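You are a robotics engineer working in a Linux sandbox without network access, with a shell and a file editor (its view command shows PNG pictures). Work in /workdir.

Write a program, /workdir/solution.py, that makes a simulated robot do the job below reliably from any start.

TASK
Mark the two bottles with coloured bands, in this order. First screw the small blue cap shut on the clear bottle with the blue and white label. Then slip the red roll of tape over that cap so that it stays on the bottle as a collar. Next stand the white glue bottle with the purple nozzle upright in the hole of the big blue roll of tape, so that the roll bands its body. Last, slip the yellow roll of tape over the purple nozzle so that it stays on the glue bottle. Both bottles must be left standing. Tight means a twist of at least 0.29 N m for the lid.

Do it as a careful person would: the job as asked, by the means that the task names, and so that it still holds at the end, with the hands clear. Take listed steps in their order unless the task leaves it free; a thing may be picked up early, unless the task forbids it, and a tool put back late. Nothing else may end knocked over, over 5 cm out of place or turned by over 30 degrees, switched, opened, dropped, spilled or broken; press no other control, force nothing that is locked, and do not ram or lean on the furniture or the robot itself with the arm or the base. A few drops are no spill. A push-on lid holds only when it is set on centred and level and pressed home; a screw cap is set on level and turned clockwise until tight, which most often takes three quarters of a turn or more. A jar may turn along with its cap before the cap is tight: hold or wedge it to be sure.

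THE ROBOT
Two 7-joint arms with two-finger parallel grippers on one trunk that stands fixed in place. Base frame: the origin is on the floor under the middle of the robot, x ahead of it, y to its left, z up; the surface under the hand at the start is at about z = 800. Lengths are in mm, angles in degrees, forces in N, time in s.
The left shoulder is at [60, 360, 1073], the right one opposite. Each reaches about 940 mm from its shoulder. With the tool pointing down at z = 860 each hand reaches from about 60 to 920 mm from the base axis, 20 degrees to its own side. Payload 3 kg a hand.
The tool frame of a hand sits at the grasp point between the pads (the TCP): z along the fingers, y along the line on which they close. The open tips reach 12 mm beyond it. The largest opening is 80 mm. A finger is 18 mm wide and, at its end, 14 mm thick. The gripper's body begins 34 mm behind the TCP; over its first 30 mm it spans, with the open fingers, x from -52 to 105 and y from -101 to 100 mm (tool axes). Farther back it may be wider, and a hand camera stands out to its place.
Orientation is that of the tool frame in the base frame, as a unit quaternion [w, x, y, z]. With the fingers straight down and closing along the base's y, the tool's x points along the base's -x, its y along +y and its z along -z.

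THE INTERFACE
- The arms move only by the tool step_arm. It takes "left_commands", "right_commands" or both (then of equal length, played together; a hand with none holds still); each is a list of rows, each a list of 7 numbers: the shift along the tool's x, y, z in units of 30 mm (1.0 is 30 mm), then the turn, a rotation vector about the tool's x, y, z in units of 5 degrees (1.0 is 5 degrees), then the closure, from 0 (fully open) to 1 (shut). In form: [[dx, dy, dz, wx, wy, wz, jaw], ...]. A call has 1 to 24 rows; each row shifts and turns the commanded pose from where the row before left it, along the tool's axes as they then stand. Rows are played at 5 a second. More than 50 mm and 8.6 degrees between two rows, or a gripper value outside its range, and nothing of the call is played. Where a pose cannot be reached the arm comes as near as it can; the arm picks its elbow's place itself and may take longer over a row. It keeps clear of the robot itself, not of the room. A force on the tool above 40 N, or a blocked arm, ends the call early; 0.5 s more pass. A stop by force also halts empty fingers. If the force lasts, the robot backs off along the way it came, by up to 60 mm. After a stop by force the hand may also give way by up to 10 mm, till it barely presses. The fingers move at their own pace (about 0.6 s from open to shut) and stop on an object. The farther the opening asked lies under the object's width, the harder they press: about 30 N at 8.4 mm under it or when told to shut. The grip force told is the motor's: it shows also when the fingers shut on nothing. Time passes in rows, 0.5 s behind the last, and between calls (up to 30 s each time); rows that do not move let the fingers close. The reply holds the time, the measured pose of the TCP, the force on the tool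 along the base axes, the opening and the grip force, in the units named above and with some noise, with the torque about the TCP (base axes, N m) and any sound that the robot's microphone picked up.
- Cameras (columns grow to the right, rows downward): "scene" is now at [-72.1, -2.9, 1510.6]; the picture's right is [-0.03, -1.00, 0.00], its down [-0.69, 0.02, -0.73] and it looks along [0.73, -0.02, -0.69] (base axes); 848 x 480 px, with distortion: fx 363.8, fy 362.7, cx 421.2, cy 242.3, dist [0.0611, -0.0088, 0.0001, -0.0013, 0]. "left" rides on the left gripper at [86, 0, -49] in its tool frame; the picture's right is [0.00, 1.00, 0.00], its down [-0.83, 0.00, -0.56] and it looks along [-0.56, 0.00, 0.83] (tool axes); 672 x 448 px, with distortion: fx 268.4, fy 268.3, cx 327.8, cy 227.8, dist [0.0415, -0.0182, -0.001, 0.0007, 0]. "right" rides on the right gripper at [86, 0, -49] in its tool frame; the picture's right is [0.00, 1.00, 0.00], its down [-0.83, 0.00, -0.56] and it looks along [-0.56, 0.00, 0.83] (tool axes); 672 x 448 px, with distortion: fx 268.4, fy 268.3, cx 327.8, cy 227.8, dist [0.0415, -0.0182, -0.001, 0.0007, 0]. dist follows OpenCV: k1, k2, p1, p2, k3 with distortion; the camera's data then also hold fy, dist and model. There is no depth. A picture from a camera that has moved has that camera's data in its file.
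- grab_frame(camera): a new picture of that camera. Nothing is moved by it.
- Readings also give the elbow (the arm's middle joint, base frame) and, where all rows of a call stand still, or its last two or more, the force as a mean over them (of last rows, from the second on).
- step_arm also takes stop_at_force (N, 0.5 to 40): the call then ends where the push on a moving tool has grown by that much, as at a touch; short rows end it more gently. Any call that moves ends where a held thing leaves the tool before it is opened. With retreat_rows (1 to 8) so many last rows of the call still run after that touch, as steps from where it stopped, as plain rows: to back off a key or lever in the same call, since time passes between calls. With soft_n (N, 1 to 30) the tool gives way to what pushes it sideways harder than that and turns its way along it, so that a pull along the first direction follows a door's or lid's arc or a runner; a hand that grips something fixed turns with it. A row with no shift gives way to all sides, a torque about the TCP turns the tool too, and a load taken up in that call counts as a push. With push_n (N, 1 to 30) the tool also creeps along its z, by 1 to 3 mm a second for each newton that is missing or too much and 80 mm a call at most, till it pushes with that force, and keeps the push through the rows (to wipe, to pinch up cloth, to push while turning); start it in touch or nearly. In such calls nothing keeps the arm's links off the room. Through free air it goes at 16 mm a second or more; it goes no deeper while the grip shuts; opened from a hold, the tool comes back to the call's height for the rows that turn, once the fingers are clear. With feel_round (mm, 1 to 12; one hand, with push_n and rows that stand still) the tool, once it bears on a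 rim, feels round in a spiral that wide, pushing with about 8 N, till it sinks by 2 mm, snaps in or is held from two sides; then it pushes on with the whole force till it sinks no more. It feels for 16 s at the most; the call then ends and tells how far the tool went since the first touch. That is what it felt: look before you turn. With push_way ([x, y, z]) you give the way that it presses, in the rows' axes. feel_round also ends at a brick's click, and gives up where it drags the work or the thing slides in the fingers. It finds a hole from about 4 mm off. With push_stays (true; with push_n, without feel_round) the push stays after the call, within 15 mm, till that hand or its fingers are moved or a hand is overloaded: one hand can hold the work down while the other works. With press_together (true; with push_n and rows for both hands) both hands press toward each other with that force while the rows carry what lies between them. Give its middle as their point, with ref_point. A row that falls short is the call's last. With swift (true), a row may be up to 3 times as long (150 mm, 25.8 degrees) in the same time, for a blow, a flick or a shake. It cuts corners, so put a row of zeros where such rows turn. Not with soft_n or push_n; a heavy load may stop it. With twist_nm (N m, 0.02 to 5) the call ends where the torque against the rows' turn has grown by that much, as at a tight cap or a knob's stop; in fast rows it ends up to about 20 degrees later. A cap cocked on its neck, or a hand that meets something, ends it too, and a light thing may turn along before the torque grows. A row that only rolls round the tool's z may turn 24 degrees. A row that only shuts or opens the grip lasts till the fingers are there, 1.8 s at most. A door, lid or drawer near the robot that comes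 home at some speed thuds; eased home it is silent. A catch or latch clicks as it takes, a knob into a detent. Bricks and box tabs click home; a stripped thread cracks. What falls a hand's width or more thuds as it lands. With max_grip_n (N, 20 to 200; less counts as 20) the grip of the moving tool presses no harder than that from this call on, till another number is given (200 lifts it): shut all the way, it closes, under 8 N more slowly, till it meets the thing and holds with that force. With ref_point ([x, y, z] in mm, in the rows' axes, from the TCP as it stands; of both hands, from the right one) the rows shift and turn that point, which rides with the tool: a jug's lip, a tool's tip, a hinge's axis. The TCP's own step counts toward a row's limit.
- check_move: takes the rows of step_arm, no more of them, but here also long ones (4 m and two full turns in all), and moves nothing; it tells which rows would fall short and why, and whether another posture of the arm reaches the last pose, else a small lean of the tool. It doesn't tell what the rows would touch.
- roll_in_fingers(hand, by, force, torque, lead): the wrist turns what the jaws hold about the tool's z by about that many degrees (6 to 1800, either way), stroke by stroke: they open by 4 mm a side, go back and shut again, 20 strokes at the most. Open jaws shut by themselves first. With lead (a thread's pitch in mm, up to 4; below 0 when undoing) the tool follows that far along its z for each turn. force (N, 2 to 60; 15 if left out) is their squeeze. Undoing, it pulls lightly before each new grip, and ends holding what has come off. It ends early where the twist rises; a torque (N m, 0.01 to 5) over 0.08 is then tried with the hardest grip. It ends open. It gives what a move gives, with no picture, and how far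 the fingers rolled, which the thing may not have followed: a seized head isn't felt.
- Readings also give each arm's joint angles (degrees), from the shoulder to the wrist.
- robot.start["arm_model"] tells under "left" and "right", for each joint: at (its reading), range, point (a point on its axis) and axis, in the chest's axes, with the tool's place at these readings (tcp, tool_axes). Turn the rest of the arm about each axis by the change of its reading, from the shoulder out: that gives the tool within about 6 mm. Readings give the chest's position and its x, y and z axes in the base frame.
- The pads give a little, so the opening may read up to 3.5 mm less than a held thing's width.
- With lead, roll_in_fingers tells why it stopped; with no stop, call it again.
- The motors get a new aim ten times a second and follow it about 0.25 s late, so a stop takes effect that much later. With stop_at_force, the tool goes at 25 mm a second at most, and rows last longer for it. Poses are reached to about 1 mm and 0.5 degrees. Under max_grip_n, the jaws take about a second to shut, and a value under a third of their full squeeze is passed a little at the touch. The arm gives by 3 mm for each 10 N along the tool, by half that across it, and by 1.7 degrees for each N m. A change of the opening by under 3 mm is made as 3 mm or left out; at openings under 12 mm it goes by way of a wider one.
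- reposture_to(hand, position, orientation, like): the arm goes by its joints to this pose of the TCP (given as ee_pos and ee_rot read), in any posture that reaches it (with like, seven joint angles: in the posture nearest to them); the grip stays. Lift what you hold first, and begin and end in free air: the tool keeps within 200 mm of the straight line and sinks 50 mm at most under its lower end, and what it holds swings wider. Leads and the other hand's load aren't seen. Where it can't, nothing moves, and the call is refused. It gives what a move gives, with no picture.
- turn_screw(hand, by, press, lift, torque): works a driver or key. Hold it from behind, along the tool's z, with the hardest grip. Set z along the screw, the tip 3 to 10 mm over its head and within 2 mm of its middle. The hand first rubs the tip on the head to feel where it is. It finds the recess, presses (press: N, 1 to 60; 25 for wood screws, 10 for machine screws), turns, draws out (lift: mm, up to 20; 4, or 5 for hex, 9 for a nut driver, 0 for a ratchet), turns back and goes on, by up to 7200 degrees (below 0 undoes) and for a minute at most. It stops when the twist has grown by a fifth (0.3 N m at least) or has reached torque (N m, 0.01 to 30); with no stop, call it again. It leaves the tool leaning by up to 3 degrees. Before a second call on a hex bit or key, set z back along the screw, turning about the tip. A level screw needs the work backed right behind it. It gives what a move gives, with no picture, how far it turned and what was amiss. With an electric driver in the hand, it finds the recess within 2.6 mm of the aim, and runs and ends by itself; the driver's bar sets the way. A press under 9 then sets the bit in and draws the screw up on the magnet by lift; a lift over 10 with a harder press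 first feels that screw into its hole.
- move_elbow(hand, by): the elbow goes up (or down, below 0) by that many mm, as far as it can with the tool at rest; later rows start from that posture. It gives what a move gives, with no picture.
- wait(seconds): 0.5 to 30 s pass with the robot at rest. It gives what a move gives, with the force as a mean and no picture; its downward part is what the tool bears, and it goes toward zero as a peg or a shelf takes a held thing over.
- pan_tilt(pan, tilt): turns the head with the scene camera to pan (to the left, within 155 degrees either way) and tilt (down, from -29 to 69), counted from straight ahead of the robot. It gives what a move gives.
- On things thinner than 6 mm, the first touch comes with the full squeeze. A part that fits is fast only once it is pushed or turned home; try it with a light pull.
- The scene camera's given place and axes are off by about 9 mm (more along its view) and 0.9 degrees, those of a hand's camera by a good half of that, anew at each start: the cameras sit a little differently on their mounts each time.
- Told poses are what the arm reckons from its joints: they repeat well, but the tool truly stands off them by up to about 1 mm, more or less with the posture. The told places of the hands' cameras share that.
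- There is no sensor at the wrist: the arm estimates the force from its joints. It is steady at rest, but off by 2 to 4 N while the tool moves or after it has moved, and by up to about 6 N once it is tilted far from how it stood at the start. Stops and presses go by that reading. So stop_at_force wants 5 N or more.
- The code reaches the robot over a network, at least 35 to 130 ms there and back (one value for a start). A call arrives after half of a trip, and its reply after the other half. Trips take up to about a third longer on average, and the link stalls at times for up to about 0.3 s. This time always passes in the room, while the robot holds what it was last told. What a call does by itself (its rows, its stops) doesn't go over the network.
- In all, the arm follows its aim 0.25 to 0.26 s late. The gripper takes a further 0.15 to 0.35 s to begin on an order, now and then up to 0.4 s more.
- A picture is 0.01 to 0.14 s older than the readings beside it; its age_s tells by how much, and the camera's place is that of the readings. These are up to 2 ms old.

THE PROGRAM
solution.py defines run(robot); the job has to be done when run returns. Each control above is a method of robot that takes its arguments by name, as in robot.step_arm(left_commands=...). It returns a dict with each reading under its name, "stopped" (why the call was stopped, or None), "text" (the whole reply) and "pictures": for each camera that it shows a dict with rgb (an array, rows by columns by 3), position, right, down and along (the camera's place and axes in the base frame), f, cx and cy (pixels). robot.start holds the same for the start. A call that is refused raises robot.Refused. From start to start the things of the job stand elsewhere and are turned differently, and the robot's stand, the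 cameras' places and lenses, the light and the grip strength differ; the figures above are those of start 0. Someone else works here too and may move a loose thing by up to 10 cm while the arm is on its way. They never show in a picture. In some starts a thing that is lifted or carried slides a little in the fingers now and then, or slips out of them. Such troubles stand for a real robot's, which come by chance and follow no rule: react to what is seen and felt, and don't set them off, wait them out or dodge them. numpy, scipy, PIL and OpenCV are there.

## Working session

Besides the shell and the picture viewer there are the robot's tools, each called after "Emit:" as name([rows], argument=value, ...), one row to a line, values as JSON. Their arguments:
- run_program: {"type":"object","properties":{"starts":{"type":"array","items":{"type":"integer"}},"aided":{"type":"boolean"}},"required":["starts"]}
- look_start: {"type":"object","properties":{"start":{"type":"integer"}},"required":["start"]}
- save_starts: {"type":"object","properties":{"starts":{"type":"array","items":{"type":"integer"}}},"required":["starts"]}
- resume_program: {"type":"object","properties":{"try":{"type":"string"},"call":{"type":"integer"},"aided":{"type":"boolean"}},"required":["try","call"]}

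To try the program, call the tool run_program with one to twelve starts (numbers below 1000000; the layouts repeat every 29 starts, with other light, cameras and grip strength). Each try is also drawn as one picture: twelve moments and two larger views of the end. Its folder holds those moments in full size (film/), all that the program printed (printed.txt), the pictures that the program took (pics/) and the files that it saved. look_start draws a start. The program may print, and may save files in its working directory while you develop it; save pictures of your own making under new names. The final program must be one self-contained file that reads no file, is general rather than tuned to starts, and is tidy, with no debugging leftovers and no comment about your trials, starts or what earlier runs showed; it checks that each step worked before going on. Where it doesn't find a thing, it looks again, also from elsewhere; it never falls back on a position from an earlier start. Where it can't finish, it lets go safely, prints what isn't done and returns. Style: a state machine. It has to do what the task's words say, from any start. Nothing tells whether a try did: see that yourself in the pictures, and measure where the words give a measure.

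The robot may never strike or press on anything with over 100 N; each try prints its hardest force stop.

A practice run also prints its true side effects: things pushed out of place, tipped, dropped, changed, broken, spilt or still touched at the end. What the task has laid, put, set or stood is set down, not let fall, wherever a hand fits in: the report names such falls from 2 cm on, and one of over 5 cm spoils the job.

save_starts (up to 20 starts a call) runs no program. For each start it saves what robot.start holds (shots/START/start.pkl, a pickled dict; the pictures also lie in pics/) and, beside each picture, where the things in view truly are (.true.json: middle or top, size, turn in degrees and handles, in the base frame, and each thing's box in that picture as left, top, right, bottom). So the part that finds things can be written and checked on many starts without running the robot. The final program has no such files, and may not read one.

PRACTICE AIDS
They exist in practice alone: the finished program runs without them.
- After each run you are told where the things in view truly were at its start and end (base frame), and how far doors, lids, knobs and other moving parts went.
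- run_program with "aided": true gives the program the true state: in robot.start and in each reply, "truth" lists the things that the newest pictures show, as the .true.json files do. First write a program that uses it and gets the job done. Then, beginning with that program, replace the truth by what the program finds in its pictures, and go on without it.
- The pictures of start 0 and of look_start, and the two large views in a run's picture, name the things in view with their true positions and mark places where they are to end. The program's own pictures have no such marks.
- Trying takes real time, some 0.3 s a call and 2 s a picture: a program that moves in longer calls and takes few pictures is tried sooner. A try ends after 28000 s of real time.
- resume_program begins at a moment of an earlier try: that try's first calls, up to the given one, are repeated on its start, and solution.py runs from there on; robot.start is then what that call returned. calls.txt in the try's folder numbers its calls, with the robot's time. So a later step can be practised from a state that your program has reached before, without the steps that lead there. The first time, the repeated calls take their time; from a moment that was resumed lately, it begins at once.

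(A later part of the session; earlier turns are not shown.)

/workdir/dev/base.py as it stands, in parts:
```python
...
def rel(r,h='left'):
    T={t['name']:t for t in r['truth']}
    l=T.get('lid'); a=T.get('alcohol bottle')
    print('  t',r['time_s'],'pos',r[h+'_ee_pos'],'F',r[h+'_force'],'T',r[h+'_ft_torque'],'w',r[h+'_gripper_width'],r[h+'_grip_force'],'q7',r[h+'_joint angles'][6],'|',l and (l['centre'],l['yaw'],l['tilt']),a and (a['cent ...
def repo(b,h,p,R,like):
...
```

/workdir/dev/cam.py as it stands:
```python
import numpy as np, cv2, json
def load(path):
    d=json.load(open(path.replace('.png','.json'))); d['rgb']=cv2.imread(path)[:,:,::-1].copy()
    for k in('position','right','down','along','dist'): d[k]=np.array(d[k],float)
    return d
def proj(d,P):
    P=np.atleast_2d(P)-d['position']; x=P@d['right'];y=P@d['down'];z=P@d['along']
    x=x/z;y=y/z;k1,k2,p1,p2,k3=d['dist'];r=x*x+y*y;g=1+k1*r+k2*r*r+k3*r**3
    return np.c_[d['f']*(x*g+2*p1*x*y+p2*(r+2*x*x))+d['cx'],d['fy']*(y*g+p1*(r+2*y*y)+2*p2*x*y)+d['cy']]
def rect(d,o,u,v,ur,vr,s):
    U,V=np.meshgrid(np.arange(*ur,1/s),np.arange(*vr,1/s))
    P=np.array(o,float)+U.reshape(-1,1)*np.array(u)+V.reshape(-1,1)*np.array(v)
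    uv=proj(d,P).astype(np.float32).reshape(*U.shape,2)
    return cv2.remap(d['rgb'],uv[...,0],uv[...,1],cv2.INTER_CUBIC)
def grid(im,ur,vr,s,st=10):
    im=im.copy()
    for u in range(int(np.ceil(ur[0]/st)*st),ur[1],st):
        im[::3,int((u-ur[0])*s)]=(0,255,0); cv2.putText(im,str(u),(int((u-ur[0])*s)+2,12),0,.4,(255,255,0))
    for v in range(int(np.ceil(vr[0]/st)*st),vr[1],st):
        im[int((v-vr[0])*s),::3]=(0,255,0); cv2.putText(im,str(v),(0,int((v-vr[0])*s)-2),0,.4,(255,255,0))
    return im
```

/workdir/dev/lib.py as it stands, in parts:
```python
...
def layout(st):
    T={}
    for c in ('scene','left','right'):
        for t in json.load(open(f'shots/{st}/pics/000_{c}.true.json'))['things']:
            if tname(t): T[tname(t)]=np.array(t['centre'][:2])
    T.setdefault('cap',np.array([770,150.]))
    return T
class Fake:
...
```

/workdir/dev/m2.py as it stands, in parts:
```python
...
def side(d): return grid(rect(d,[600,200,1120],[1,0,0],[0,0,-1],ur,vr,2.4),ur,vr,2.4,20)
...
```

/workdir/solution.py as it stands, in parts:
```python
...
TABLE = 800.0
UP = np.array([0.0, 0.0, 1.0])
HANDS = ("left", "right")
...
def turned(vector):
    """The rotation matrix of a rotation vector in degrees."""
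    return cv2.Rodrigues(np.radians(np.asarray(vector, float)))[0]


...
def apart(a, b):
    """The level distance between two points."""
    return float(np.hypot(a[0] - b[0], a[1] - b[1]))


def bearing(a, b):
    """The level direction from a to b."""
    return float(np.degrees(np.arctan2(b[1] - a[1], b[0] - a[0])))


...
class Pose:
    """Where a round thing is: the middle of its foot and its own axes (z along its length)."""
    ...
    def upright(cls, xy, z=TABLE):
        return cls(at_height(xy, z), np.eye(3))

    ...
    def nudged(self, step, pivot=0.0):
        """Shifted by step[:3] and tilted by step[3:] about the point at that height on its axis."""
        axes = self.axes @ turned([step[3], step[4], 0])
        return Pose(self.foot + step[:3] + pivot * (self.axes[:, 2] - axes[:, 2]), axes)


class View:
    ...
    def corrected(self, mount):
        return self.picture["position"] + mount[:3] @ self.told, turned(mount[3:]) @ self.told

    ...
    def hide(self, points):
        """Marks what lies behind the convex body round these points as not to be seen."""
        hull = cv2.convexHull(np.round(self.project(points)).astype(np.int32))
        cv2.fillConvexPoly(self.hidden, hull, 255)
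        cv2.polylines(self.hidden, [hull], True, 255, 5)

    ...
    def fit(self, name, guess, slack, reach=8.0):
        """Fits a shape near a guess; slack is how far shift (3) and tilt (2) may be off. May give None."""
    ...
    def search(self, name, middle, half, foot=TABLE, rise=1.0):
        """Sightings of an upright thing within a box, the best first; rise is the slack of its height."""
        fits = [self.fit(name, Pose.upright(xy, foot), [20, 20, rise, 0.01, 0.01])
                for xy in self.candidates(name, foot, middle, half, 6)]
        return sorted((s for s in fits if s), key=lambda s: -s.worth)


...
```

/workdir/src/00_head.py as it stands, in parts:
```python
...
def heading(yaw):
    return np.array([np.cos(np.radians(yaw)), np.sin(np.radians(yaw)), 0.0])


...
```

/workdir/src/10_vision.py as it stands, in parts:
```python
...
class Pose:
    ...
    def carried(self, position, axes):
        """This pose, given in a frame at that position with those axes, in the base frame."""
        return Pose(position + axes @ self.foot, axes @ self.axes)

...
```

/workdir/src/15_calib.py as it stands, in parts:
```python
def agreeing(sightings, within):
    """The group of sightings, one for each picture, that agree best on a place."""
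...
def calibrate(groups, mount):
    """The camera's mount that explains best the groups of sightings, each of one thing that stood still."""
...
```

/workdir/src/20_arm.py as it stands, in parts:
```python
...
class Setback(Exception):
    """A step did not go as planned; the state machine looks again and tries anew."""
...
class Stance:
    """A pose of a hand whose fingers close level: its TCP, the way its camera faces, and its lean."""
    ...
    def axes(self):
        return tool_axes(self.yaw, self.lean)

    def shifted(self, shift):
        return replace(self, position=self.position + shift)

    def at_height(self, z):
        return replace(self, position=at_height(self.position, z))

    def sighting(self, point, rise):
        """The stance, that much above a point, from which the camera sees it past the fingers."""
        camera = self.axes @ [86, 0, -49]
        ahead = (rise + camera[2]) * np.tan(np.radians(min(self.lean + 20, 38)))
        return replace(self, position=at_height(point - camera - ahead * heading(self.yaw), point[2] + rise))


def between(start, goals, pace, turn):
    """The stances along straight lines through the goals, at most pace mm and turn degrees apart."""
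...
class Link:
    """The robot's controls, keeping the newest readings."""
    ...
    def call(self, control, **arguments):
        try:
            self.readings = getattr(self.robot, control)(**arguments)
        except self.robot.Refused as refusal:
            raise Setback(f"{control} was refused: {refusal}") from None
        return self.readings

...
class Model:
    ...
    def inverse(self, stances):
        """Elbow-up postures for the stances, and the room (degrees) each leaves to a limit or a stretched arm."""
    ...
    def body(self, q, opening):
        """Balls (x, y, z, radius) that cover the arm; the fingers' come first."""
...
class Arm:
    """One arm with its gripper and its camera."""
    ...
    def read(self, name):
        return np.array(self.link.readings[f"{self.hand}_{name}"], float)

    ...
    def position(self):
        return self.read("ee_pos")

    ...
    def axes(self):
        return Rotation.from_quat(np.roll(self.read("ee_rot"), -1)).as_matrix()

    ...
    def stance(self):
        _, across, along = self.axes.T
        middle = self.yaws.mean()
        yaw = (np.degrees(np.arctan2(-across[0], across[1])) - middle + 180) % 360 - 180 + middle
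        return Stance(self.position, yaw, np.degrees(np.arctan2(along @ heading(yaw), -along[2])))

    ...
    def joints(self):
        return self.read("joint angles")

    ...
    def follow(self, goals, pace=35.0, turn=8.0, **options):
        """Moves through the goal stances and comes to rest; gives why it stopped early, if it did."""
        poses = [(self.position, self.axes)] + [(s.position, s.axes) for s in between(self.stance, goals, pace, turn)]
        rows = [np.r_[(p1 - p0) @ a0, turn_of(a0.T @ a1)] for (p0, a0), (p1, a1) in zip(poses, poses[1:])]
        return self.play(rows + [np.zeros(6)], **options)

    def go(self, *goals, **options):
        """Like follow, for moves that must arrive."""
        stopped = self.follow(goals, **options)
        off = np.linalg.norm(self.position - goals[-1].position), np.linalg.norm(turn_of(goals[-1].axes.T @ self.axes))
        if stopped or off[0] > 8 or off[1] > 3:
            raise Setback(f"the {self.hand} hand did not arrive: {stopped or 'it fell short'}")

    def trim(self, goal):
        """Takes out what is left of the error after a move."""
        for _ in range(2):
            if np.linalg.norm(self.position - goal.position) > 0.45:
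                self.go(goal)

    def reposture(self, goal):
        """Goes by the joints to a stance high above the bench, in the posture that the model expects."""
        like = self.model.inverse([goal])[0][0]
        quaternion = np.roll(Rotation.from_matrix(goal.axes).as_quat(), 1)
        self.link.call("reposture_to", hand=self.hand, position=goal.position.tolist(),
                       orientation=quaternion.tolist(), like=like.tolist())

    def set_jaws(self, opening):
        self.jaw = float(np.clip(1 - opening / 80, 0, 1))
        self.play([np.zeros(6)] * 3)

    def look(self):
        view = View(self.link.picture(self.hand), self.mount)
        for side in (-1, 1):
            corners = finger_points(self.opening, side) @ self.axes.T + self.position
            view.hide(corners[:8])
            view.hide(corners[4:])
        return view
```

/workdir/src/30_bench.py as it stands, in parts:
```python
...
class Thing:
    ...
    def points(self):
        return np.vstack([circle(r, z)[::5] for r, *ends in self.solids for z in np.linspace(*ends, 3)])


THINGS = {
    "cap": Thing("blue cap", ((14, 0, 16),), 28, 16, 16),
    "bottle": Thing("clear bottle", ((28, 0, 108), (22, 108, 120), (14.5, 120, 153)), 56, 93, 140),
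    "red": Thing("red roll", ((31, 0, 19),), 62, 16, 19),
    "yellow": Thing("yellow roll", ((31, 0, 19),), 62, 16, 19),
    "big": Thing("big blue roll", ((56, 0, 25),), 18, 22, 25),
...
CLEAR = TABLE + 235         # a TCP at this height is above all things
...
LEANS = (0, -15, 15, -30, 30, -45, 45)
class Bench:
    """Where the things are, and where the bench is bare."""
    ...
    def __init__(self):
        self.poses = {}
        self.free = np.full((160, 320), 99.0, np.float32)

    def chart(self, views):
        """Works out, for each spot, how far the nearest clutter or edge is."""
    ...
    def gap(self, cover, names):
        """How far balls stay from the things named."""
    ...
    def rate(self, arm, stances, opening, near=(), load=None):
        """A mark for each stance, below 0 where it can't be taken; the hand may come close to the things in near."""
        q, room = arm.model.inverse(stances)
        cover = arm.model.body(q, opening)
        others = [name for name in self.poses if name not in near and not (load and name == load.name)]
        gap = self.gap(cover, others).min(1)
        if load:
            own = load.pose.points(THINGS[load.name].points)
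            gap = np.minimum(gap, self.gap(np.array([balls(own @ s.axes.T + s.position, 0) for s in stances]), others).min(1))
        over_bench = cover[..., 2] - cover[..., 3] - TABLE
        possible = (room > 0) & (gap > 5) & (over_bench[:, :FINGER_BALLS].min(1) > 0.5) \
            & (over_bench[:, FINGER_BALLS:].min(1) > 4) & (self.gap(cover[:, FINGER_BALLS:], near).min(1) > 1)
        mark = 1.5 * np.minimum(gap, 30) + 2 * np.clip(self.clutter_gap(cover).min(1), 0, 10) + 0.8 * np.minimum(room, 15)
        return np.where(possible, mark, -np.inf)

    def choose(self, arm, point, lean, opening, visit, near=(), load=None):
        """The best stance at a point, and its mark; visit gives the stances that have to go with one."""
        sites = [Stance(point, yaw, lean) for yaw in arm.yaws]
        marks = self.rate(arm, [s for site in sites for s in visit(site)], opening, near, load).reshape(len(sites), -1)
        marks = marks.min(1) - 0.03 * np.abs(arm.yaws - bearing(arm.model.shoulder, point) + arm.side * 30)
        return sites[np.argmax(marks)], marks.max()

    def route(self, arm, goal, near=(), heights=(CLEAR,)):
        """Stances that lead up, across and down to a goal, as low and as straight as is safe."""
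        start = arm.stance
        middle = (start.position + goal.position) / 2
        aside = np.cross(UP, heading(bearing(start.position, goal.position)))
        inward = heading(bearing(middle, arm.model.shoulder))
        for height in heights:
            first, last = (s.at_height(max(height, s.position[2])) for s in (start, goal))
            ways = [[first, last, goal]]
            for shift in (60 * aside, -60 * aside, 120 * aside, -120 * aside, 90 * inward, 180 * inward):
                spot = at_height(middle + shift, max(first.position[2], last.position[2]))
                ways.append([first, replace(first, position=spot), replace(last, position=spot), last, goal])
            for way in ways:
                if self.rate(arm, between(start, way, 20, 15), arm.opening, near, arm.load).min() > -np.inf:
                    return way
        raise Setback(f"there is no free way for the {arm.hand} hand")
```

View /workdir/v/a.png

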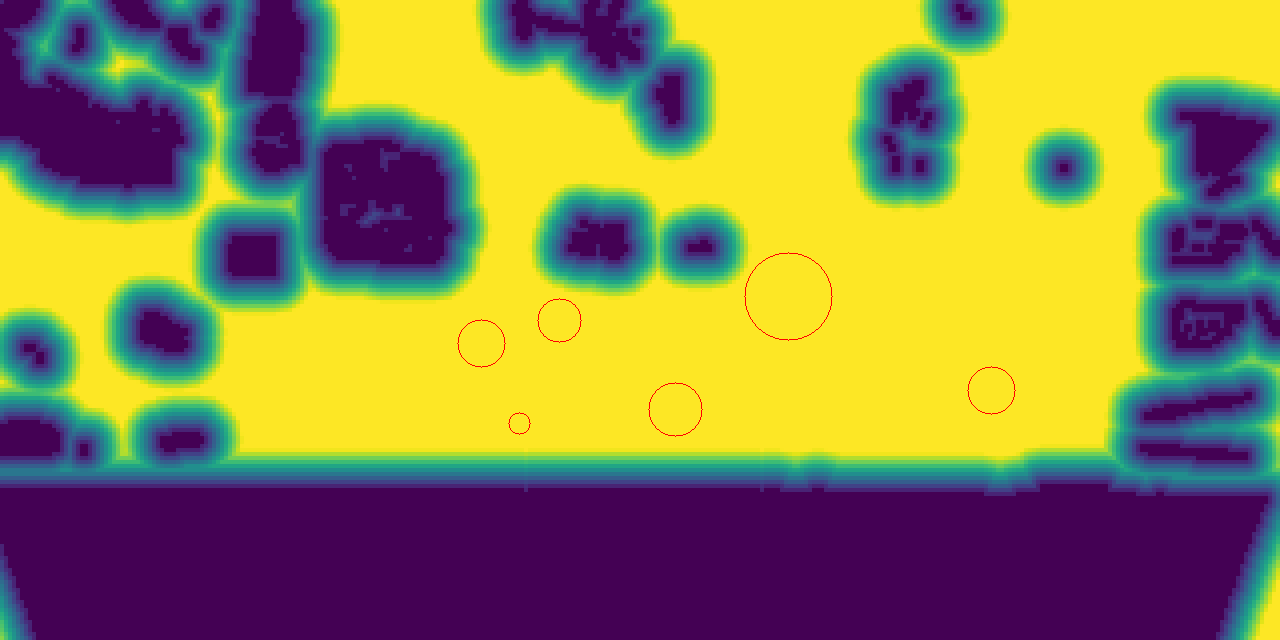

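```bash
cd /workdir && python3 - <<'EOF'
s=open('src/30_bench.py').read()
s=s.replace('''        self.poses = {}
''','''        self.poses = {}
        self.other_arm = None
''')
s=s.replace('''        over_bench = cover''','''        if self.other_arm is not None:
            for i in np.flatnonzero(room > 0):
                spans = cdist(cover[i, :, :3], self.other_arm[:, :3]) - cover[i, :, 3:] - self.other_arm[:, 3]
                gap[i] = min(gap[i], spans.min() - 20)
        over_bench = cover''')
a=s.index('    def route(')
s=s[:a]+'''    def route(self, arm, goal, near=(), heights=(CLEAR, CLEAR + 70)):
        """Stances that lead up, across and down to a goal, as low and as straight as is safe."""
        start = arm.stance
        middle = (start.position + goal.position) / 2
        aside = np.cross(UP, heading(bearing(start.position, goal.position)))
        inward = heading(bearing(middle, arm.model.shoulder))
        best, best_mark = None, -np.inf
        for height in heights:
            first, last = (s.at_height(max(height, s.position[2])) for s in (start, goal))
            for shift in (0 * aside, 70 * aside, -70 * aside, 140 * aside, -140 * aside, 100 * inward, 200 * inward):
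                spot = at_height(middle + shift, max(first.position[2], last.position[2]))
                across = [replace(first, position=spot), replace(last, position=spot), last] if shift.any() else [last]
                mark = self.rate(arm, between(first, across, 25, 15), arm.opening, near, arm.load).min()
                mark = min(mark, 65) - 0.04 * np.linalg.norm(shift) - 0.15 * (height - heights[0])
                if mark > best_mark:
                    best, best_mark = [first, *across, goal], mark
                if best_mark >= 62:
                    return best
        if best is None:
            raise Setback(f"there is no free way for the {arm.hand} hand")
        return best
'''
open('src/30_bench.py','w').write(s)
s=open('src/20_arm.py').read()
s=s.replace('''    def reposture(self, goal):''','''    def gate(self, goal):
        """A stance high above the bench and well within reach, from which a goal is approached."""
        shoulder = self.model.shoulder
        out = min(apart(shoulder, goal.position), 650)
        return replace(goal, position=at_height(shoulder + out * heading(bearing(shoulder, goal.position)), TABLE + 330))

    def reposture(self, goal):''')
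open('src/20_arm.py','w').write(s)
EOF
cat > src/50_job.py <<'EOF'


# ---------------------------------------------------------------------------------- the job

@dataclass(frozen=True)
class Step:
    thing: str
    base: str
    seat: float             # the height of the thing's foot over the bench when it is in place
    rim: float              # the height at which its foot first could touch the base
    rise: float             # how far over the base's mark the TCP is for aiming


STEPS = (Step("cap", "bottle", 138, 148, 75), Step("red", "bottle", 123, 152, 80),
         Step("glue", "big", 0, 25, 165), Step("yellow", "glue", 123, 175, 80))
SURVEY = ((600, 330, 1130, 0, -15), (690, 470, 1050, -65, -10), (770, 260, 1030, -150, 0),
          (700, 90, 1040, -60, 0), (660, 60, 1080, 10, -10), (700, 130, 1030, 70, 0))
TIGHT = 0.29
State = Enum("State", "SURVEY FETCH PLACE VERIFY TIGHTEN RECOVER DONE GIVE_UP")


@dataclass
class Load:
    """A held thing, in the tool frame: where it is, and where the camera saw it at that time."""
    name: str
    pose: Pose
    seen: Pose


class Job:
    def __init__(self, robot):
        self.link = Link(robot)
        self.arms = [Arm(self.link, hand) for hand in HANDS]
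        self.bench = Bench()
        self.arm = None
        self.placed = set()
        self.tight = False

    def run(self):
        state, setbacks = State.SURVEY, 0
        while state not in (State.DONE, State.GIVE_UP):
            try:
                state = getattr(self, state.name.lower())()
            except Setback as setback:
                print(f"{state.name}: {setback}")
                setbacks += 1
                state = State.GIVE_UP
        if state is State.DONE:
            for arm in self.arms:
                self.park(arm)

    @property
    def step(self):
        return next(step for step in STEPS if step.thing not in self.placed)

    def next_state(self):
        if "cap" in self.placed and not self.tight:
            return State.TIGHTEN
        return State.FETCH if len(self.placed) < len(STEPS) else State.DONE

    # Looking.

    def shape(self, name):
        return name if name != "bottle" else "capped" if "cap" in self.placed else "neck"

    def mark(self, name):
        return self.bench.poses[name].points(UP * THINGS[name].mark)

    def put(self, name, pose):
        """Notes where a thing is; what is on it has gone along."""
        shift = pose.foot - self.bench.poses[name].foot
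        self.bench.poses[name] = pose
        for step in STEPS:
            if step.base == name and step.thing in self.placed:
                self.put(step.thing, replace(self.bench.poses[step.thing], foot=self.bench.poses[step.thing].foot + shift))

    def locate(self, view, name):
        """Finds a standing thing near where it was; gives how far off it is, or None."""
        known = self.bench.poses[name]
        found = view.search(self.shape(name), known.foot, (130, 130), known.foot[2], 0.01)
        found.append(view.fit(self.shape(name), known, [20, 20, 0.01, 0.01, 0.01]))
        found = [s for s in found if s and s.worth > 0.5]
        if not found:
            return None
        best = max(found, key=lambda s: s.worth - 0.2 * (apart(s.pose.foot, known.foot) > 15))
        self.put(name, best.pose)
        return apart(best.pose.foot, known.foot)

    def aim(self, arm, name):
        """Looks at a thing; tells whether it is still where the plan has it."""
        view = arm.look()
        if arm.load:
            self.check_load(arm, view)
            view.hide(arm.load.seen.carried(arm.position, arm.axes).points(THINGS[arm.load.name].points))
        off = self.locate(view, name)
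        if off is None:
            raise Setback(f"the {THINGS[name].label} is not in sight")
        return off < 8

    def held_pose(self, arm, view, name, guess):
        """Where the camera sees a held thing, in the tool frame, or None."""
        frame = arm.position, arm.axes
        fits = [view.fit(name, guess.carried(*frame).nudged(np.array([0, 0, -drop, 0, 0])), [8, 3, 8, 0.3, 8], 12)
                for drop in (0, 5, 10)]
        best = max((s for s in fits if s), key=lambda s: s.quality, default=None)
        return best.pose.within(*frame) if best and best.quality > 0.45 else None

    def check_load(self, arm, view):
        """Makes sure that the thing is still in the fingers, and follows it where it has slid."""
        load = arm.load
        thing = THINGS[load.name]
        if arm.opening < thing.width - 8:
            raise Setback(f"the {thing.label} has slipped out")
        seen = self.held_pose(arm, view, load.name, load.seen)
        if seen is None:
            raise Setback(f"the {thing.label} is askew in the fingers")

    # Getting about.

    def park(self, arm):
        if apart(arm.position, arm.home.position) > 20:
            self.withdraw(arm)
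            arm.reposture(arm.home)

    def withdraw(self, arm):
        if arm.position[2] < TABLE + 290:
            arm.go(*self.bench.route(arm, arm.gate(arm.stance), self.bench.poses))

    def reach(self, arm, goal, opening):
        """Brings an empty hand to a stance over the bench."""
        self.withdraw(arm)
        arm.reposture(arm.gate(goal))
        arm.jaw = 1 - opening / 80
        arm.go(*self.bench.route(arm, goal))

    def use(self, arm):
        """Makes an arm the one at work; the other gets out of its way."""
        self.arm = arm
        for other in self.arms:
            if other is not arm:
                self.park(other)

    # Choosing stances.

    def pick_stance(self, arm, name, lean):
        thing = THINGS[name]
        mark = self.mark(name)
        return self.bench.choose(
            arm, self.bench.poses[name].points(UP * thing.grip), lean, min(thing.width + 30, 80),
            lambda s: [s, s.shifted(30 * UP), s.at_height(CLEAR), s.sighting(mark, 75), arm.gate(s)], [name])

    def place_stance(self, arm, step, lean, load):
        foot = at_height(self.bench.poses[step.base].foot, TABLE + step.seat)
        mark = self.mark(step.base)
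        near = [step.base] + [s.thing for s in STEPS if s.base == step.base and s.thing in self.placed]

        def visit(s):
            s = s.shifted(-s.axes @ load.pose.foot + 4 * UP)
            turns = [replace(s, yaw=s.yaw - 30)] if step.thing == "cap" else []
            return [s, s.shifted(45 * UP), s.sighting(mark, step.rise), *turns]

        site, rating = self.bench.choose(arm, foot, lean, THINGS[step.thing].width, visit, near, load)
        return site.shifted(-site.axes @ load.pose.foot), rating

    def plan_step(self, step):
        """The arm and the stance for picking a thing up so that it can also be put in place."""
        options = []
        for arm, lean in itertools.product(self.arms, LEANS):
            site, mark = self.pick_stance(arm, step.thing, lean)
            if mark > -np.inf:
                pose = Pose(self.bench.poses[step.thing].foot, turned(UP * site.yaw)).within(site.position, site.axes)
                mark += self.place_stance(arm, step, lean, Load(step.thing, pose, pose))[1]
                options.append((mark - 0.6 * abs(lean), arm, site))
        mark, arm, site = max(options, key=lambda option: option[0], default=(-np.inf, None, None))
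        if mark == -np.inf:
            raise Setback(f"no hand can bring the {THINGS[step.thing].label} to its place")
        return arm, site

    def arcs(self, arm, point, lean):
        """For each yaw: how far the hand can turn a cap clockwise from there, and the mark of that stroke."""
        yaws = np.sort(arm.yaws)[::-1]
        sites = [Stance(point, yaw, lean) for yaw in yaws]
        marks = self.bench.rate(arm, sites, 44, ["cap", "bottle"])
        options = []
        for i, site in enumerate(sites):
            lowest = np.minimum.accumulate(marks[i:i + 7])
            options += [(mark + 6 * n - 0.5 * abs(lean), site, 15 * n) for n, mark in enumerate(lowest) if n >= 2]
        return options

    def plan_tightening(self):
        """Which hand holds the bottle and how, and the other's stroke on the cap."""
        foot, options = self.bench.poses["bottle"].foot, []
        for holder, turner in (self.arms, self.arms[::-1]):
            holds = [self.bench.choose(holder, foot + height * UP, lean, 80,
                                       lambda s: [s, *self.way_in(s), holder.gate(s)], ["bottle", "cap"])
                     for lean, height in ((75, 93), (60, 85), (-75, 58))]
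            for hold, hold_mark in holds:
                if hold_mark > -np.inf:
                    self.bench.other_arm = holder.model.body(holder.model.inverse([hold])[0], 56)[0]
                    strokes = [o for lean in LEANS for o in self.arcs(turner, foot + 152 * UP, lean)]
                    mark, site, arc = max(strokes, key=lambda option: option[0])
                    options.append((hold_mark + mark, holder, hold, turner, site, arc))
        self.bench.other_arm = None
        best = max(options, key=lambda option: option[0], default=[-np.inf])
        if best[0] == -np.inf:
            raise Setback("the two hands cannot both reach the bottle")
        return best[1:]

    @staticmethod
    def way_in(hold):
        """The stances from which a hand comes at the bottle from the side."""
        before = hold.shifted(-70 * np.sign(hold.lean) * heading(hold.yaw) + 20 * UP)
        return [before.at_height(CLEAR + 45), before]

    # The states.

    def survey(self):
        """Looks over the bench with both hands, finds the things, and learns how the cameras sit."""
        views, groups = [], {}
        for arm in self.arms:
            self.use(arm)
            own = []
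            for x, y, z, yaw, lean in SURVEY:
                arm.go(Stance(np.array([x, arm.side * y, z], float), arm.side * yaw, lean))
                own.append(arm.look())
            for rise, within in ((7, 30), (1.5, 6), (0.01, 6)):
                for view in own:
                    view.position, view.axes = view.corrected(arm.mount)
                found = {name: agreeing([s for view in own for s in view.search(self.shape(name), (780, 0), (280, 700), rise=rise)
                                         if s.worth > 0.5], within) for name in THINGS}
                sure = [[s for s in group if s.worth > 0.7] for group in found.values()]
                if rise > 1:
                    arm.mount = calibrate([group for group in sure if len(group) > 1], arm.mount)
            for name, group in found.items():
                groups.setdefault(name, []).extend(group)
            views += own
        for name, sightings in groups.items():
            group = agreeing(sightings, 12)
            if not group:
                raise Setback(f"the {THINGS[name].label} is not to be seen")
            self.bench.poses[name] = Pose.upright(np.median([s.pose.foot for s in group], axis=0))
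        self.bench.chart(views)
        return self.next_state()

    def fetch(self):
        """Picks up the step's thing."""
        name = self.step.thing
        thing = THINGS[name]
        arm, site = self.plan_step(self.step)
        self.use(arm)
        self.reach(arm, site.sighting(self.mark(name), max(CLEAR - self.mark(name)[2], 130)), min(thing.width + 30, 80))
        if not self.aim(arm, name):
            return State.FETCH
        arm.go(site.sighting(self.mark(name), 75))
        if not self.aim(arm, name):
            return State.FETCH
        pose = Pose(self.bench.poses[name].foot, turned(UP * site.yaw))
        site = replace(site, position=pose.points(UP * thing.grip))
        over = site.at_height(pose.foot[2] + thing.height + 22)
        arm.go(site.at_height(max(over.position[2], arm.position[2] - 20)), over, pace=25)
        arm.trim(over)
        arm.go(site, pace=5, stop_at_force=8)
        arm.trim(site)
        arm.set_jaws(0)
        if abs(arm.opening - thing.width + 1.5) > 4:
            raise Setback(f"the {thing.label} is not in the fingers")
        pose = pose.within(arm.position, arm.axes)
        pose.foot[1] = 0
        seen = self.held_pose(arm, arm.look(), name, pose) or pose
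        arm.load = Load(name, replace(pose, foot=np.array([pose.foot[0], seen.foot[1], pose.foot[2]])), seen)
        arm.go(site.shifted(40 * UP), pace=15)
        self.check_load(arm, arm.look())
        return State.PLACE

    def place(self):
        """Carries the held thing to its base and lowers it into place."""
        arm, step = self.arm, self.step
        thing = THINGS[step.thing]
        site, mark = self.place_stance(arm, step, arm.stance.lean, arm.load)
        if mark == -np.inf:
            raise Setback(f"the {THINGS[step.base].label} is out of reach")
        sight = site.sighting(self.mark(step.base), step.rise)
        arm.go(*self.bench.route(arm, sight, heights=(sight.position[2], CLEAR + 20, CLEAR + 110)), pace=25, turn=6)
        if not self.aim(arm, step.base):
            return State.PLACE
        foot = at_height(self.bench.poses[step.base].foot, TABLE + step.seat)
        site = replace(site, position=foot - site.axes @ arm.load.pose.foot)
        over = site.shifted((step.rim - step.seat + 6) * UP)
        arm.go(site.at_height(max(arm.position[2], over.position[2])), over, pace=20)
        arm.trim(over)
        self.check_load(arm, arm.look())
        touched = arm.follow([site.shifted(-8 * UP)], pace=2.5, stop_at_force=5)
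        high = arm.position[2] - site.position[2]
        if not touched or high > 5:
            raise Setback(f"the {thing.label} did not go home ({high:.1f} mm)")
        if step.thing == "cap":
            self.start_thread(arm)
        arm.set_jaws(min(thing.width + 24, 80))
        arm.load = None
        self.bench.poses[step.thing] = Pose.upright(foot, foot[2])
        arm.go(arm.stance.shifted(60 * UP), pace=15)
        return State.VERIFY

    def start_thread(self, arm):
        """Turns the cap on by one stroke, pressing lightly."""
        site = arm.stance
        stroke = between(site, [replace(site, yaw=site.yaw - 90)], 1, 7.5)
        possible = np.minimum.accumulate(self.bench.rate(arm, stroke, 52, ["cap", "bottle"])) > -np.inf
        arm.follow([stroke[max(possible.sum() - 1, 0)]], turn=5, push_n=8, push_way=(-UP @ site.axes).tolist(), twist_nm=0.25)

    def verify(self):
        """Looks whether the thing sits where it belongs."""
        arm, step = self.arm, self.step
        arm.go(arm.stance.sighting(self.mark(step.thing), 90))
        view = arm.look()
        expected = self.bench.poses[step.thing]
        seen = view.fit(step.thing, expected, [5, 5, 5, 3, 3])
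        if not seen or seen.worth < 0.45 or np.linalg.norm(seen.pose.foot - expected.foot) > 12:
            raise Setback(f"the {THINGS[step.thing].label} is not in its place")
        self.placed.add(step.thing)
        return self.next_state()

    def tighten(self):
        """One hand holds the bottle while the other turns the cap tight."""
        holder, hold, turner, site, arc = self.plan_tightening()
        self.use(holder)
        high, before = self.way_in(hold)
        self.reach(holder, high, 80)
        holder.go(before, pace=20)
        if not self.aim(holder, "bottle"):
            return State.TIGHTEN
        foot = self.bench.poses["bottle"].foot
        hold = replace(hold, position=at_height(foot - 4 * hold.axes[:, 2], hold.position[2]))
        holder.go(hold, pace=8, stop_at_force=8)
        holder.trim(hold)
        holder.set_jaws(0)
        if abs(holder.opening - THINGS["bottle"].width + 1.5) > 4:
            raise Setback("the bottle is not in the fingers")
        self.bench.other_arm = holder.model.body(holder.joints[None], 56)[0]
        self.reach(turner, site.sighting(self.mark("bottle"), 85), 46)
        self.aim(turner, "bottle")
        site = replace(site, position=self.bench.poses["bottle"].foot + 152 * UP)
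        turner.go(site.shifted(35 * UP), pace=20)
        turner.trim(site.shifted(35 * UP))
        turner.go(site, pace=5, stop_at_force=8)
        for _ in range(int(540 / arc) + 2):
            twist = self.stroke(holder, turner, site, arc)
            if twist > TIGHT + 0.04:
                self.tight = True
                break
            turner.go(site)
        turner.go(turner.stance.shifted(50 * UP), pace=15)
        self.park(turner)
        self.bench.other_arm = None
        holder.set_jaws(80)
        holder.go(*self.way_in(holder.stance)[::-1], pace=20)
        if not self.tight:
            raise Setback("the cap did not get tight")
        return self.next_state()

    def stroke(self, holder, turner, site, arc):
        """One turn of the cap; gives the twist at its end, as both hands feel it go when the cap is let go."""
        turner.trim(site)
        turner.set_jaws(0)
        if abs(turner.opening - THINGS["cap"].width + 1.5) > 4:
            raise Setback("the cap is not in the fingers")
        turner.follow([replace(site, yaw=site.yaw - arc).shifted(-(0.5 + arc / 110) * UP)], turn=3, twist_nm=0.38)

        def twists():
            self.link.call("wait", seconds=0.6)
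            return np.array([arm.read("ft_torque")[2] + np.cross(arm.position - site.position, arm.read("force"))[2] / 1000
                             for arm in (turner, holder)])

        loaded = twists()
        turner.set_jaws(44)
        felt = (loaded - twists()) * [1, -1]
        return felt.mean()


def run(robot):
    Job(robot).run()
EOF
cat > dev/tail.py <<'EOF'


# ======== DEBUG TAIL (development only) ========
np.set_printoptions(precision=1, suppress=True, linewidth=190)
import pickle as _pk
_T = {}; _N = [0]; _JOB = [None]; _LOG = []
def _name(t):
    n = t['name']
    if n == 'insulating tape':
        c = np.array(t['centre'])
        if 'red' in _T and 'yellow' in _T:
            return min(('red', 'yellow'), key=lambda k: np.linalg.norm(_T[k]['centre'] - c) - (400 if _JOB[0] and any(a.load and a.load.name == k and np.linalg.norm(a.position - c) < 40 for a in _JOB[0].arms) else 0))
        return 'red' if c[1] > 0 else 'yellow'
    return {'alcohol bottle': 'bottle', 'glue bottle': 'glue', 'masking tape': 'big', 'lid': 'cap'}.get(n)
def _truth(r):
    for t in r.get('truth') or []:
        n = _name(t)
        if not n or 'centre' not in t: continue
        t = dict(t, centre=np.array(t['centre'], float))
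        held = [a for a in (_JOB[0].arms if _JOB[0] else []) if a.load and a.load.name == n]
        if held:
            a = held[0]; b = a.load.pose.carried(a.position, a.axes).points(UP * THINGS[n].height / 2)
            print(f"      #{_N[0]} held {n} true-believed {t['centre'] - b} tilt {t['tilt']} w {a.opening}")
        elif n in _T and (np.linalg.norm(_T[n]['centre'] - t['centre']) > 2.5 or abs(_T[n]['tilt'] - t['tilt']) > 2):
            print(f"      #{_N[0]} TRUE {n} {_T[n]['centre']} -> {t['centre']} tilt {t['tilt']}")
        _T[n] = t
_call = Link.call
def _c(self, control, **k):
    _N[0] += 1
    r = _call(self, control, **k); _truth(r)
    if r.get('stopped'): print(f"      #{_N[0]} stopped: {str(r['stopped'])[:90]}")
    i = r['text'].find('sound')
    if i >= 0: print(f"      #{_N[0]} {r['text'][i:i+70]!r}")
    return r
Link.call = _c
def _p(self, camera):
    _N[0] += 1
    r = self.robot.grab_frame(camera=camera); _truth(r)
    return r['pictures'][camera]
Link.picture = _p
def _wrap(cls, name, after):
    f = getattr(cls, name)
    def g(self, *a, **k):
        r = f(self, *a, **k); after(self, r, *a, **k); return r
    setattr(cls, name, g)
def _before(cls, name):
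    f = getattr(cls, name)
    def g(self, *a, **k):
        print(f"#{_N[0]} t={self.link.readings['time_s']:.0f} {name.upper()}"); return f(self, *a, **k)
    setattr(cls, name, g)
def _err(job, n): return (job.bench.poses[n].foot[:2] - _T[n]['centre'][:2]) if n in _T else job.bench.poses[n].foot
def _st(s): return f"({s.position} yaw {s.yaw:.0f} lean {s.lean:.0f})"
for _s in State:
    if hasattr(Job, _s.name.lower()): _before(Job, _s.name.lower())
_wrap(Job, 'survey', lambda j, r: print('   ', {n: str(_err(j, n)) for n in j.bench.poses}, [a.mount for a in j.arms]))
_wrap(Job, 'locate', lambda j, r, v, n: print(f"    #{_N[0]} locate {n} off {r if r is None else round(r, 1)} err {_err(j, n)}"))
_wrap(Job, 'plan_step', lambda j, r, s: print('    plan', s.thing, r[0].hand, _st(r[1])))
_wrap(Job, 'plan_tightening', lambda j, r: print('    plan', r[0].hand, _st(r[1]), _st(r[3]), r[4]))
def _hp(j, r, arm, view, name, guess):
    if r is None: print('    held: none'); return
    a, b = (p.carried(arm.position, arm.axes) for p in (r, guess)); g = UP * THINGS[name].grip
    print(f"    #{_N[0]} held {name} seen-guess {(a.points(g) - b.points(g)) @ turned(UP * arm.stance.yaw)} tilt {a.tilt:.1f} grip {arm.read('grip_force')} w {arm.opening}")
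_wrap(Job, 'held_pose', _hp)
_wrap(Job, 'stroke', lambda j, r, h, t, s, arc: print(f"    #{_N[0]} stroke {s.yaw - t.stance.yaw:.0f} twist {r:.3f}"))
_wrap(Job, 'start_thread', lambda j, r, a: print('    threaded to', _st(a.stance)))
def run(robot):
    job = _JOB[0] = Job(robot); _truth(robot.start)
    job.run()
    print('END', job.link.readings['time_s'], _N[0], job.placed, job.tight)
EOF
cat > mk.sh <<'EOF'
#!/bin/sh
cd /workdir
if [ "$1" = final ]; then cat src/*.py > solution.py; else cat src/*.py dev/tail.py > solution.py; fi
python3 -c "import solution"
EOF
chmod +x mk.sh; ./mk.sh
cat > dev/t2.py <<'EOF'
from lib import *
def st(s): return f"{s.yaw:.0f}/{s.lean:.0f}"
for k in range(19):
    j=Job(Fake(k)); j.bench.poses={n:Pose.upright(xy) for n,xy in layout(k).items()}; out=[]; t0=time.time()
    for step in STEPS:
        try:
            a,s=j.plan_step(step); out.append(f"{step.thing} {a.hand[0]} {st(s)}")
        except Setback as e: out.append(f"{step.thing} XXX")
        j.bench.poses[step.thing]=Pose.upright(j.bench.poses[step.base].foot,800+step.seat); j.placed.add(step.thing)
        if step.thing=='cap':
            try: h,hold,t,s,arc=j.plan_tightening(); out.append(f"hold {h.hand[0]} {st(hold)} turn {st(s)} arc {arc}")
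            except Setback as e: out.append('tight XXX')
    print(k,' | '.join(out),round(time.time()-t0,1),flush=True)
EOF
python3 dev/t2.py
```

```text
0 cap l 45/0 | tight XXX | red l -15/30 | glue l -60/45 | yellow XXX 4.3
1 cap l -75/0 | tight XXX | red l -30/0 | glue r 45/15 | yellow r 15/-15 4.9
2 cap l -45/15 | tight XXX | red l -15/15 | glue r 45/15 | yellow r 30/15 4.6
3 cap l -45/15 | tight XXX | red l 60/-15 | glue r 60/15 | yellow r 30/15 4.4
4 cap l -45/0 | tight XXX | red l -30/0 | glue r 30/15 | yellow r 120/-15 4.4
5 cap l 30/0 | tight XXX | red l -30/0 | glue r 45/0 | yellow r 30/0 4.2
6 cap l 30/-15 | tight XXX | red l -30/0 | glue r 45/15 | yellow r 30/15 4.4
7 cap l -60/0 | tight XXX | red l -15/0 | glue r 45/0 | yellow r 30/0 4.4
8 cap l 75/-45 | tight XXX | red l -30/0 | glue r 45/45 | yellow r 135/-45 3.9
9 cap l -45/15 | tight XXX | red l -75/15 | glue r 45/15 | yellow r 15/15 4.0
10 cap l 60/0 | tight XXX | red l -30/0 | glue r 45/0 | yellow r 15/0 3.8
11 cap l -45/15 | tight XXX | red l -30/0 | glue r 45/15 | yellow r 15/15 4.3
12 cap l -60/0 | tight XXX | red l -15/0 | glue r 180/-15 | yellow r 75/0 4.4
13 cap l -165/-30 | tight XXX | red l -150/-30 | glue r 45/30 | yellow r 60/-30 4.1
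14 cap l -30/15 | tight XXX | red l -30/0 | glue r 45/15 | yellow r 120/-15 4.3
15 cap l -45/15 | tight XXX | red l -30/0 | glue r 30/30 | yellow r 30/-15 4.0
16 cap l -75/0 | tight XXX | red l -15/0 | glue r 45/0 | yellow r 30/0 4.2
17 cap l -45/-15 | tight XXX | red l -45/-15 | glue r 45/15 | yellow r 30/-15 4.4
18 cap l -165/-30 | tight XXX | red l -60/-30 | glue r 180/-30 | yellow r 30/0 4.1
```

```bash
cd /workdir && python3 - <<'EOF'
s=open('src/50_job.py').read()
s=s.replace('''            holds = [self.bench.choose(holder, foot + height * UP, lean, 80,
                                       lambda s: [s, *self.way_in(s), holder.gate(s)], ["bottle", "cap"])
                     for lean, height in ((75, 93), (60, 85), (-75, 58))]
            for hold, hold_mark in holds:
                if hold_mark > -np.inf:
                    self.bench.other_arm = holder.model.body(holder.model.inverse([hold])[0], 56)[0]
''','''            for lean, height in ((75, 93), (-75, 58)):
                self.bench.other_arm = None
                hold, hold_mark = self.bench.choose(holder, foot + height * UP, lean, 80,
                                                    lambda s: [*self.way_in(s), holder.gate(s)], ["bottle", "cap"])
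                if hold_mark > -np.inf:
                    self.bench.other_arm = holder.model.body(holder.model.inverse(self.way_in(hold)[-1:])[0], 56)[0]
''')
s=s.replace('''        """The stances from which a hand comes at the bottle from the side."""
        before = hold.shifted(-70 * np.sign(hold.lean) * heading(hold.yaw) + 20 * UP)
        return [before.at_height(CLEAR + 45), before]
''','''        """The stances by which a hand comes down beside the bottle and closes in on its axis from the side."""
        back = -np.sign(hold.lean) * heading(hold.yaw)
        before = hold.shifted(70 * back + 20 * UP)
        return [before.at_height(CLEAR + 45), before, hold.shifted(5 * back)]
''')
s=s.replace("high, before = self.way_in(hold)","high, before, _ = self.way_in(hold)")
s=s.replace("hold = replace(hold, position=at_height(foot - 4 * hold.axes[:, 2], hold.position[2]))","hold = self.way_in(replace(hold, position=at_height(foot, hold.position[2])))[-1]")
s=s.replace("holder.go(*self.way_in(holder.stance)[::-1], pace=20)","holder.go(*self.way_in(hold)[1::-1], pace=20)")
open('src/50_job.py','w').write(s)
s=open('src/30_bench.py').read()
s=s.replace("spans.min() - 20","spans.min() - 10")
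open('src/30_bench.py','w').write(s)
EOF
python3 dev/t2.py; cd dev; cd ..; python3 -c "
import sys; sys.path.insert(0,'dev')
from lib import *
for k in range(19): print(k,{n:(int(apart(p,(60,360))),int(apart(p,(60,-360)))) for n,p in layout(k).items()})"
```

```text
0 cap l 45/0 | tight XXX | red l -15/30 | glue l -60/45 | yellow XXX 4.3
1 cap l -75/0 | hold l -75/75 turn 135/0 arc 60 | red l -30/0 | glue r 45/15 | yellow r 15/-15 5.0
2 cap l -45/15 | tight XXX | red l -15/15 | glue r 45/15 | yellow r 30/15 4.6
3 cap l -45/15 | tight XXX | red l 60/-15 | glue r 60/15 | yellow r 30/15 4.3
4 cap l -45/0 | hold l -75/75 turn 135/0 arc 60 | red l -30/0 | glue r 30/15 | yellow r 120/-15 4.5
5 cap l 30/0 | hold l -75/75 turn 135/0 arc 60 | red l -30/0 | glue r 45/0 | yellow r 30/0 4.5
6 cap l 30/-15 | hold l -60/75 turn 150/0 arc 60 | red l -30/0 | glue r 45/15 | yellow r 30/15 4.7
7 cap l -60/0 | hold l -75/75 turn 135/0 arc 60 | red l -15/0 | glue r 45/0 | yellow r 30/0 4.7
8 cap l 75/-45 | hold r 90/75 turn -60/0 arc 60 | red l -30/0 | glue r 45/45 | yellow r 135/-45 4.1
9 cap l -45/15 | tight XXX | red l -75/15 | glue r 45/15 | yellow r 15/15 4.2
10 cap l 60/0 | hold l -105/75 turn 105/0 arc 60 | red l -30/0 | glue r 45/0 | yellow r 15/0 4.4
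11 cap l -45/15 | hold r 60/75 turn -90/0 arc 60 | red l -30/0 | glue r 45/15 | yellow r 15/15 4.7
12 cap l -60/0 | hold l -75/75 turn 135/0 arc 60 | red l -15/0 | glue r 180/-15 | yellow r 75/0 4.3
13 cap l -165/-30 | tight XXX | red l -150/-30 | glue r 45/30 | yellow r 60/-30 4.1
14 cap l -30/15 | tight XXX | red l -30/0 | glue r 45/15 | yellow r 120/-15 4.1
15 cap l -45/15 | tight XXX | red l -30/0 | glue r 30/30 | yellow r 30/-15 4.1
16 cap l -75/0 | hold l -75/75 turn 135/0 arc 60 | red l -15/0 | glue r 45/0 | yellow r 30/0 4.2
17 cap l -45/-15 | tight XXX | red l -45/-15 | glue r 45/15 | yellow r 30/-15 4.2
18 cap l -165/-30 | tight XXX | red l -60/-30 | glue r 180/-30 | yellow r 30/0 3.8
0 {'bottle': (747, 849), 'red': (825, 1117), 'glue': (825, 747), 'big': (881, 920), 'yellow': (1095, 809), 'cap': (727, 904)}
1 {'bottle': (659, 675), 'red': (672, 1039), 'glue': (785, 562), 'big': (759, 808), 'yellow': (1082, 616), 'cap': (645, 795)}
2 {'bottle': (799, 831), 'red': (663, 1055), 'glue': (836, 625), 'big': (983, 787), 'yellow': (921, 606), 'cap': (692, 834)}
3 {'bottle': (783, 871), 'red': (729, 903), 'glue': (747, 702), 'big': (943, 788), 'yellow': (1032, 656), 'cap': (645, 795)}
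4 {'bottle': (753, 731), 'red': (618, 995), 'glue': (891, 610), 'big': (883, 834), 'yellow': (999, 777), 'cap': (679, 865)}
5 {'bottle': (631, 733), 'red': (592, 968), 'glue': (830, 594), 'big': (811, 757), 'yellow': (1025, 690), 'cap': (630, 828)}
6 {'bottle': (634, 777), 'red': (668, 961), 'glue': (842, 664), 'big': (808, 784), 'yellow': (899, 612), 'cap': (619, 862)}
7 {'bottle': (693, 745), 'red': (693, 1098), 'glue': (818, 585), 'big': (720, 640), 'yellow': (964, 724), 'cap': (630, 828)}
8 {'bottle': (710, 838), 'red': (743, 1086), 'glue': (972, 809), 'big': (868, 888), 'yellow': (1186, 848), 'cap': (727, 904)}
9 {'bottle': (772, 862), 'red': (793, 969), 'glue': (872, 634), 'big': (829, 799), 'yellow': (1111, 725), 'cap': (679, 865)}
10 {'bottle': (705, 781), 'red': (619, 894), 'glue': (898, 670), 'big': (728, 664), 'yellow': (1006, 563), 'cap': (630, 828)}
11 {'bottle': (759, 802), 'red': (606, 931), 'glue': (876, 631), 'big': (980, 781), 'yellow': (1016, 621), 'cap': (692, 834)}
12 {'bottle': (660, 763), 'red': (705, 1145), 'glue': (870, 810), 'big': (787, 685), 'yellow': (908, 688), 'cap': (619, 862)}
13 {'bottle': (847, 900), 'red': (778, 974), 'glue': (916, 674), 'big': (931, 881), 'yellow': (1085, 680), 'cap': (740, 874)}
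14 {'bottle': (773, 919), 'red': (604, 959), 'glue': (843, 746), 'big': (773, 813), 'yellow': (1063, 780), 'cap': (669, 898)}
15 {'bottle': (755, 903), 'red': (610, 960), 'glue': (1005, 796), 'big': (805, 836), 'yellow': (966, 664), 'cap': (669, 898)}
16 {'bottle': (665, 728), 'red': (566, 1012), 'glue': (936, 723), 'big': (774, 650), 'yellow': (954, 619), 'cap': (630, 828)}
17 {'bottle': (816, 858), 'red': (713, 1129), 'glue': (814, 720), 'big': (701, 812), 'yellow': (976, 574), 'cap': (619, 862)}
18 {'bottle': (848, 923), 'red': (656, 971), 'glue': (1093, 868), 'big': (866, 768), 'yellow': (1059, 713), 'cap': (740, 874)}
```

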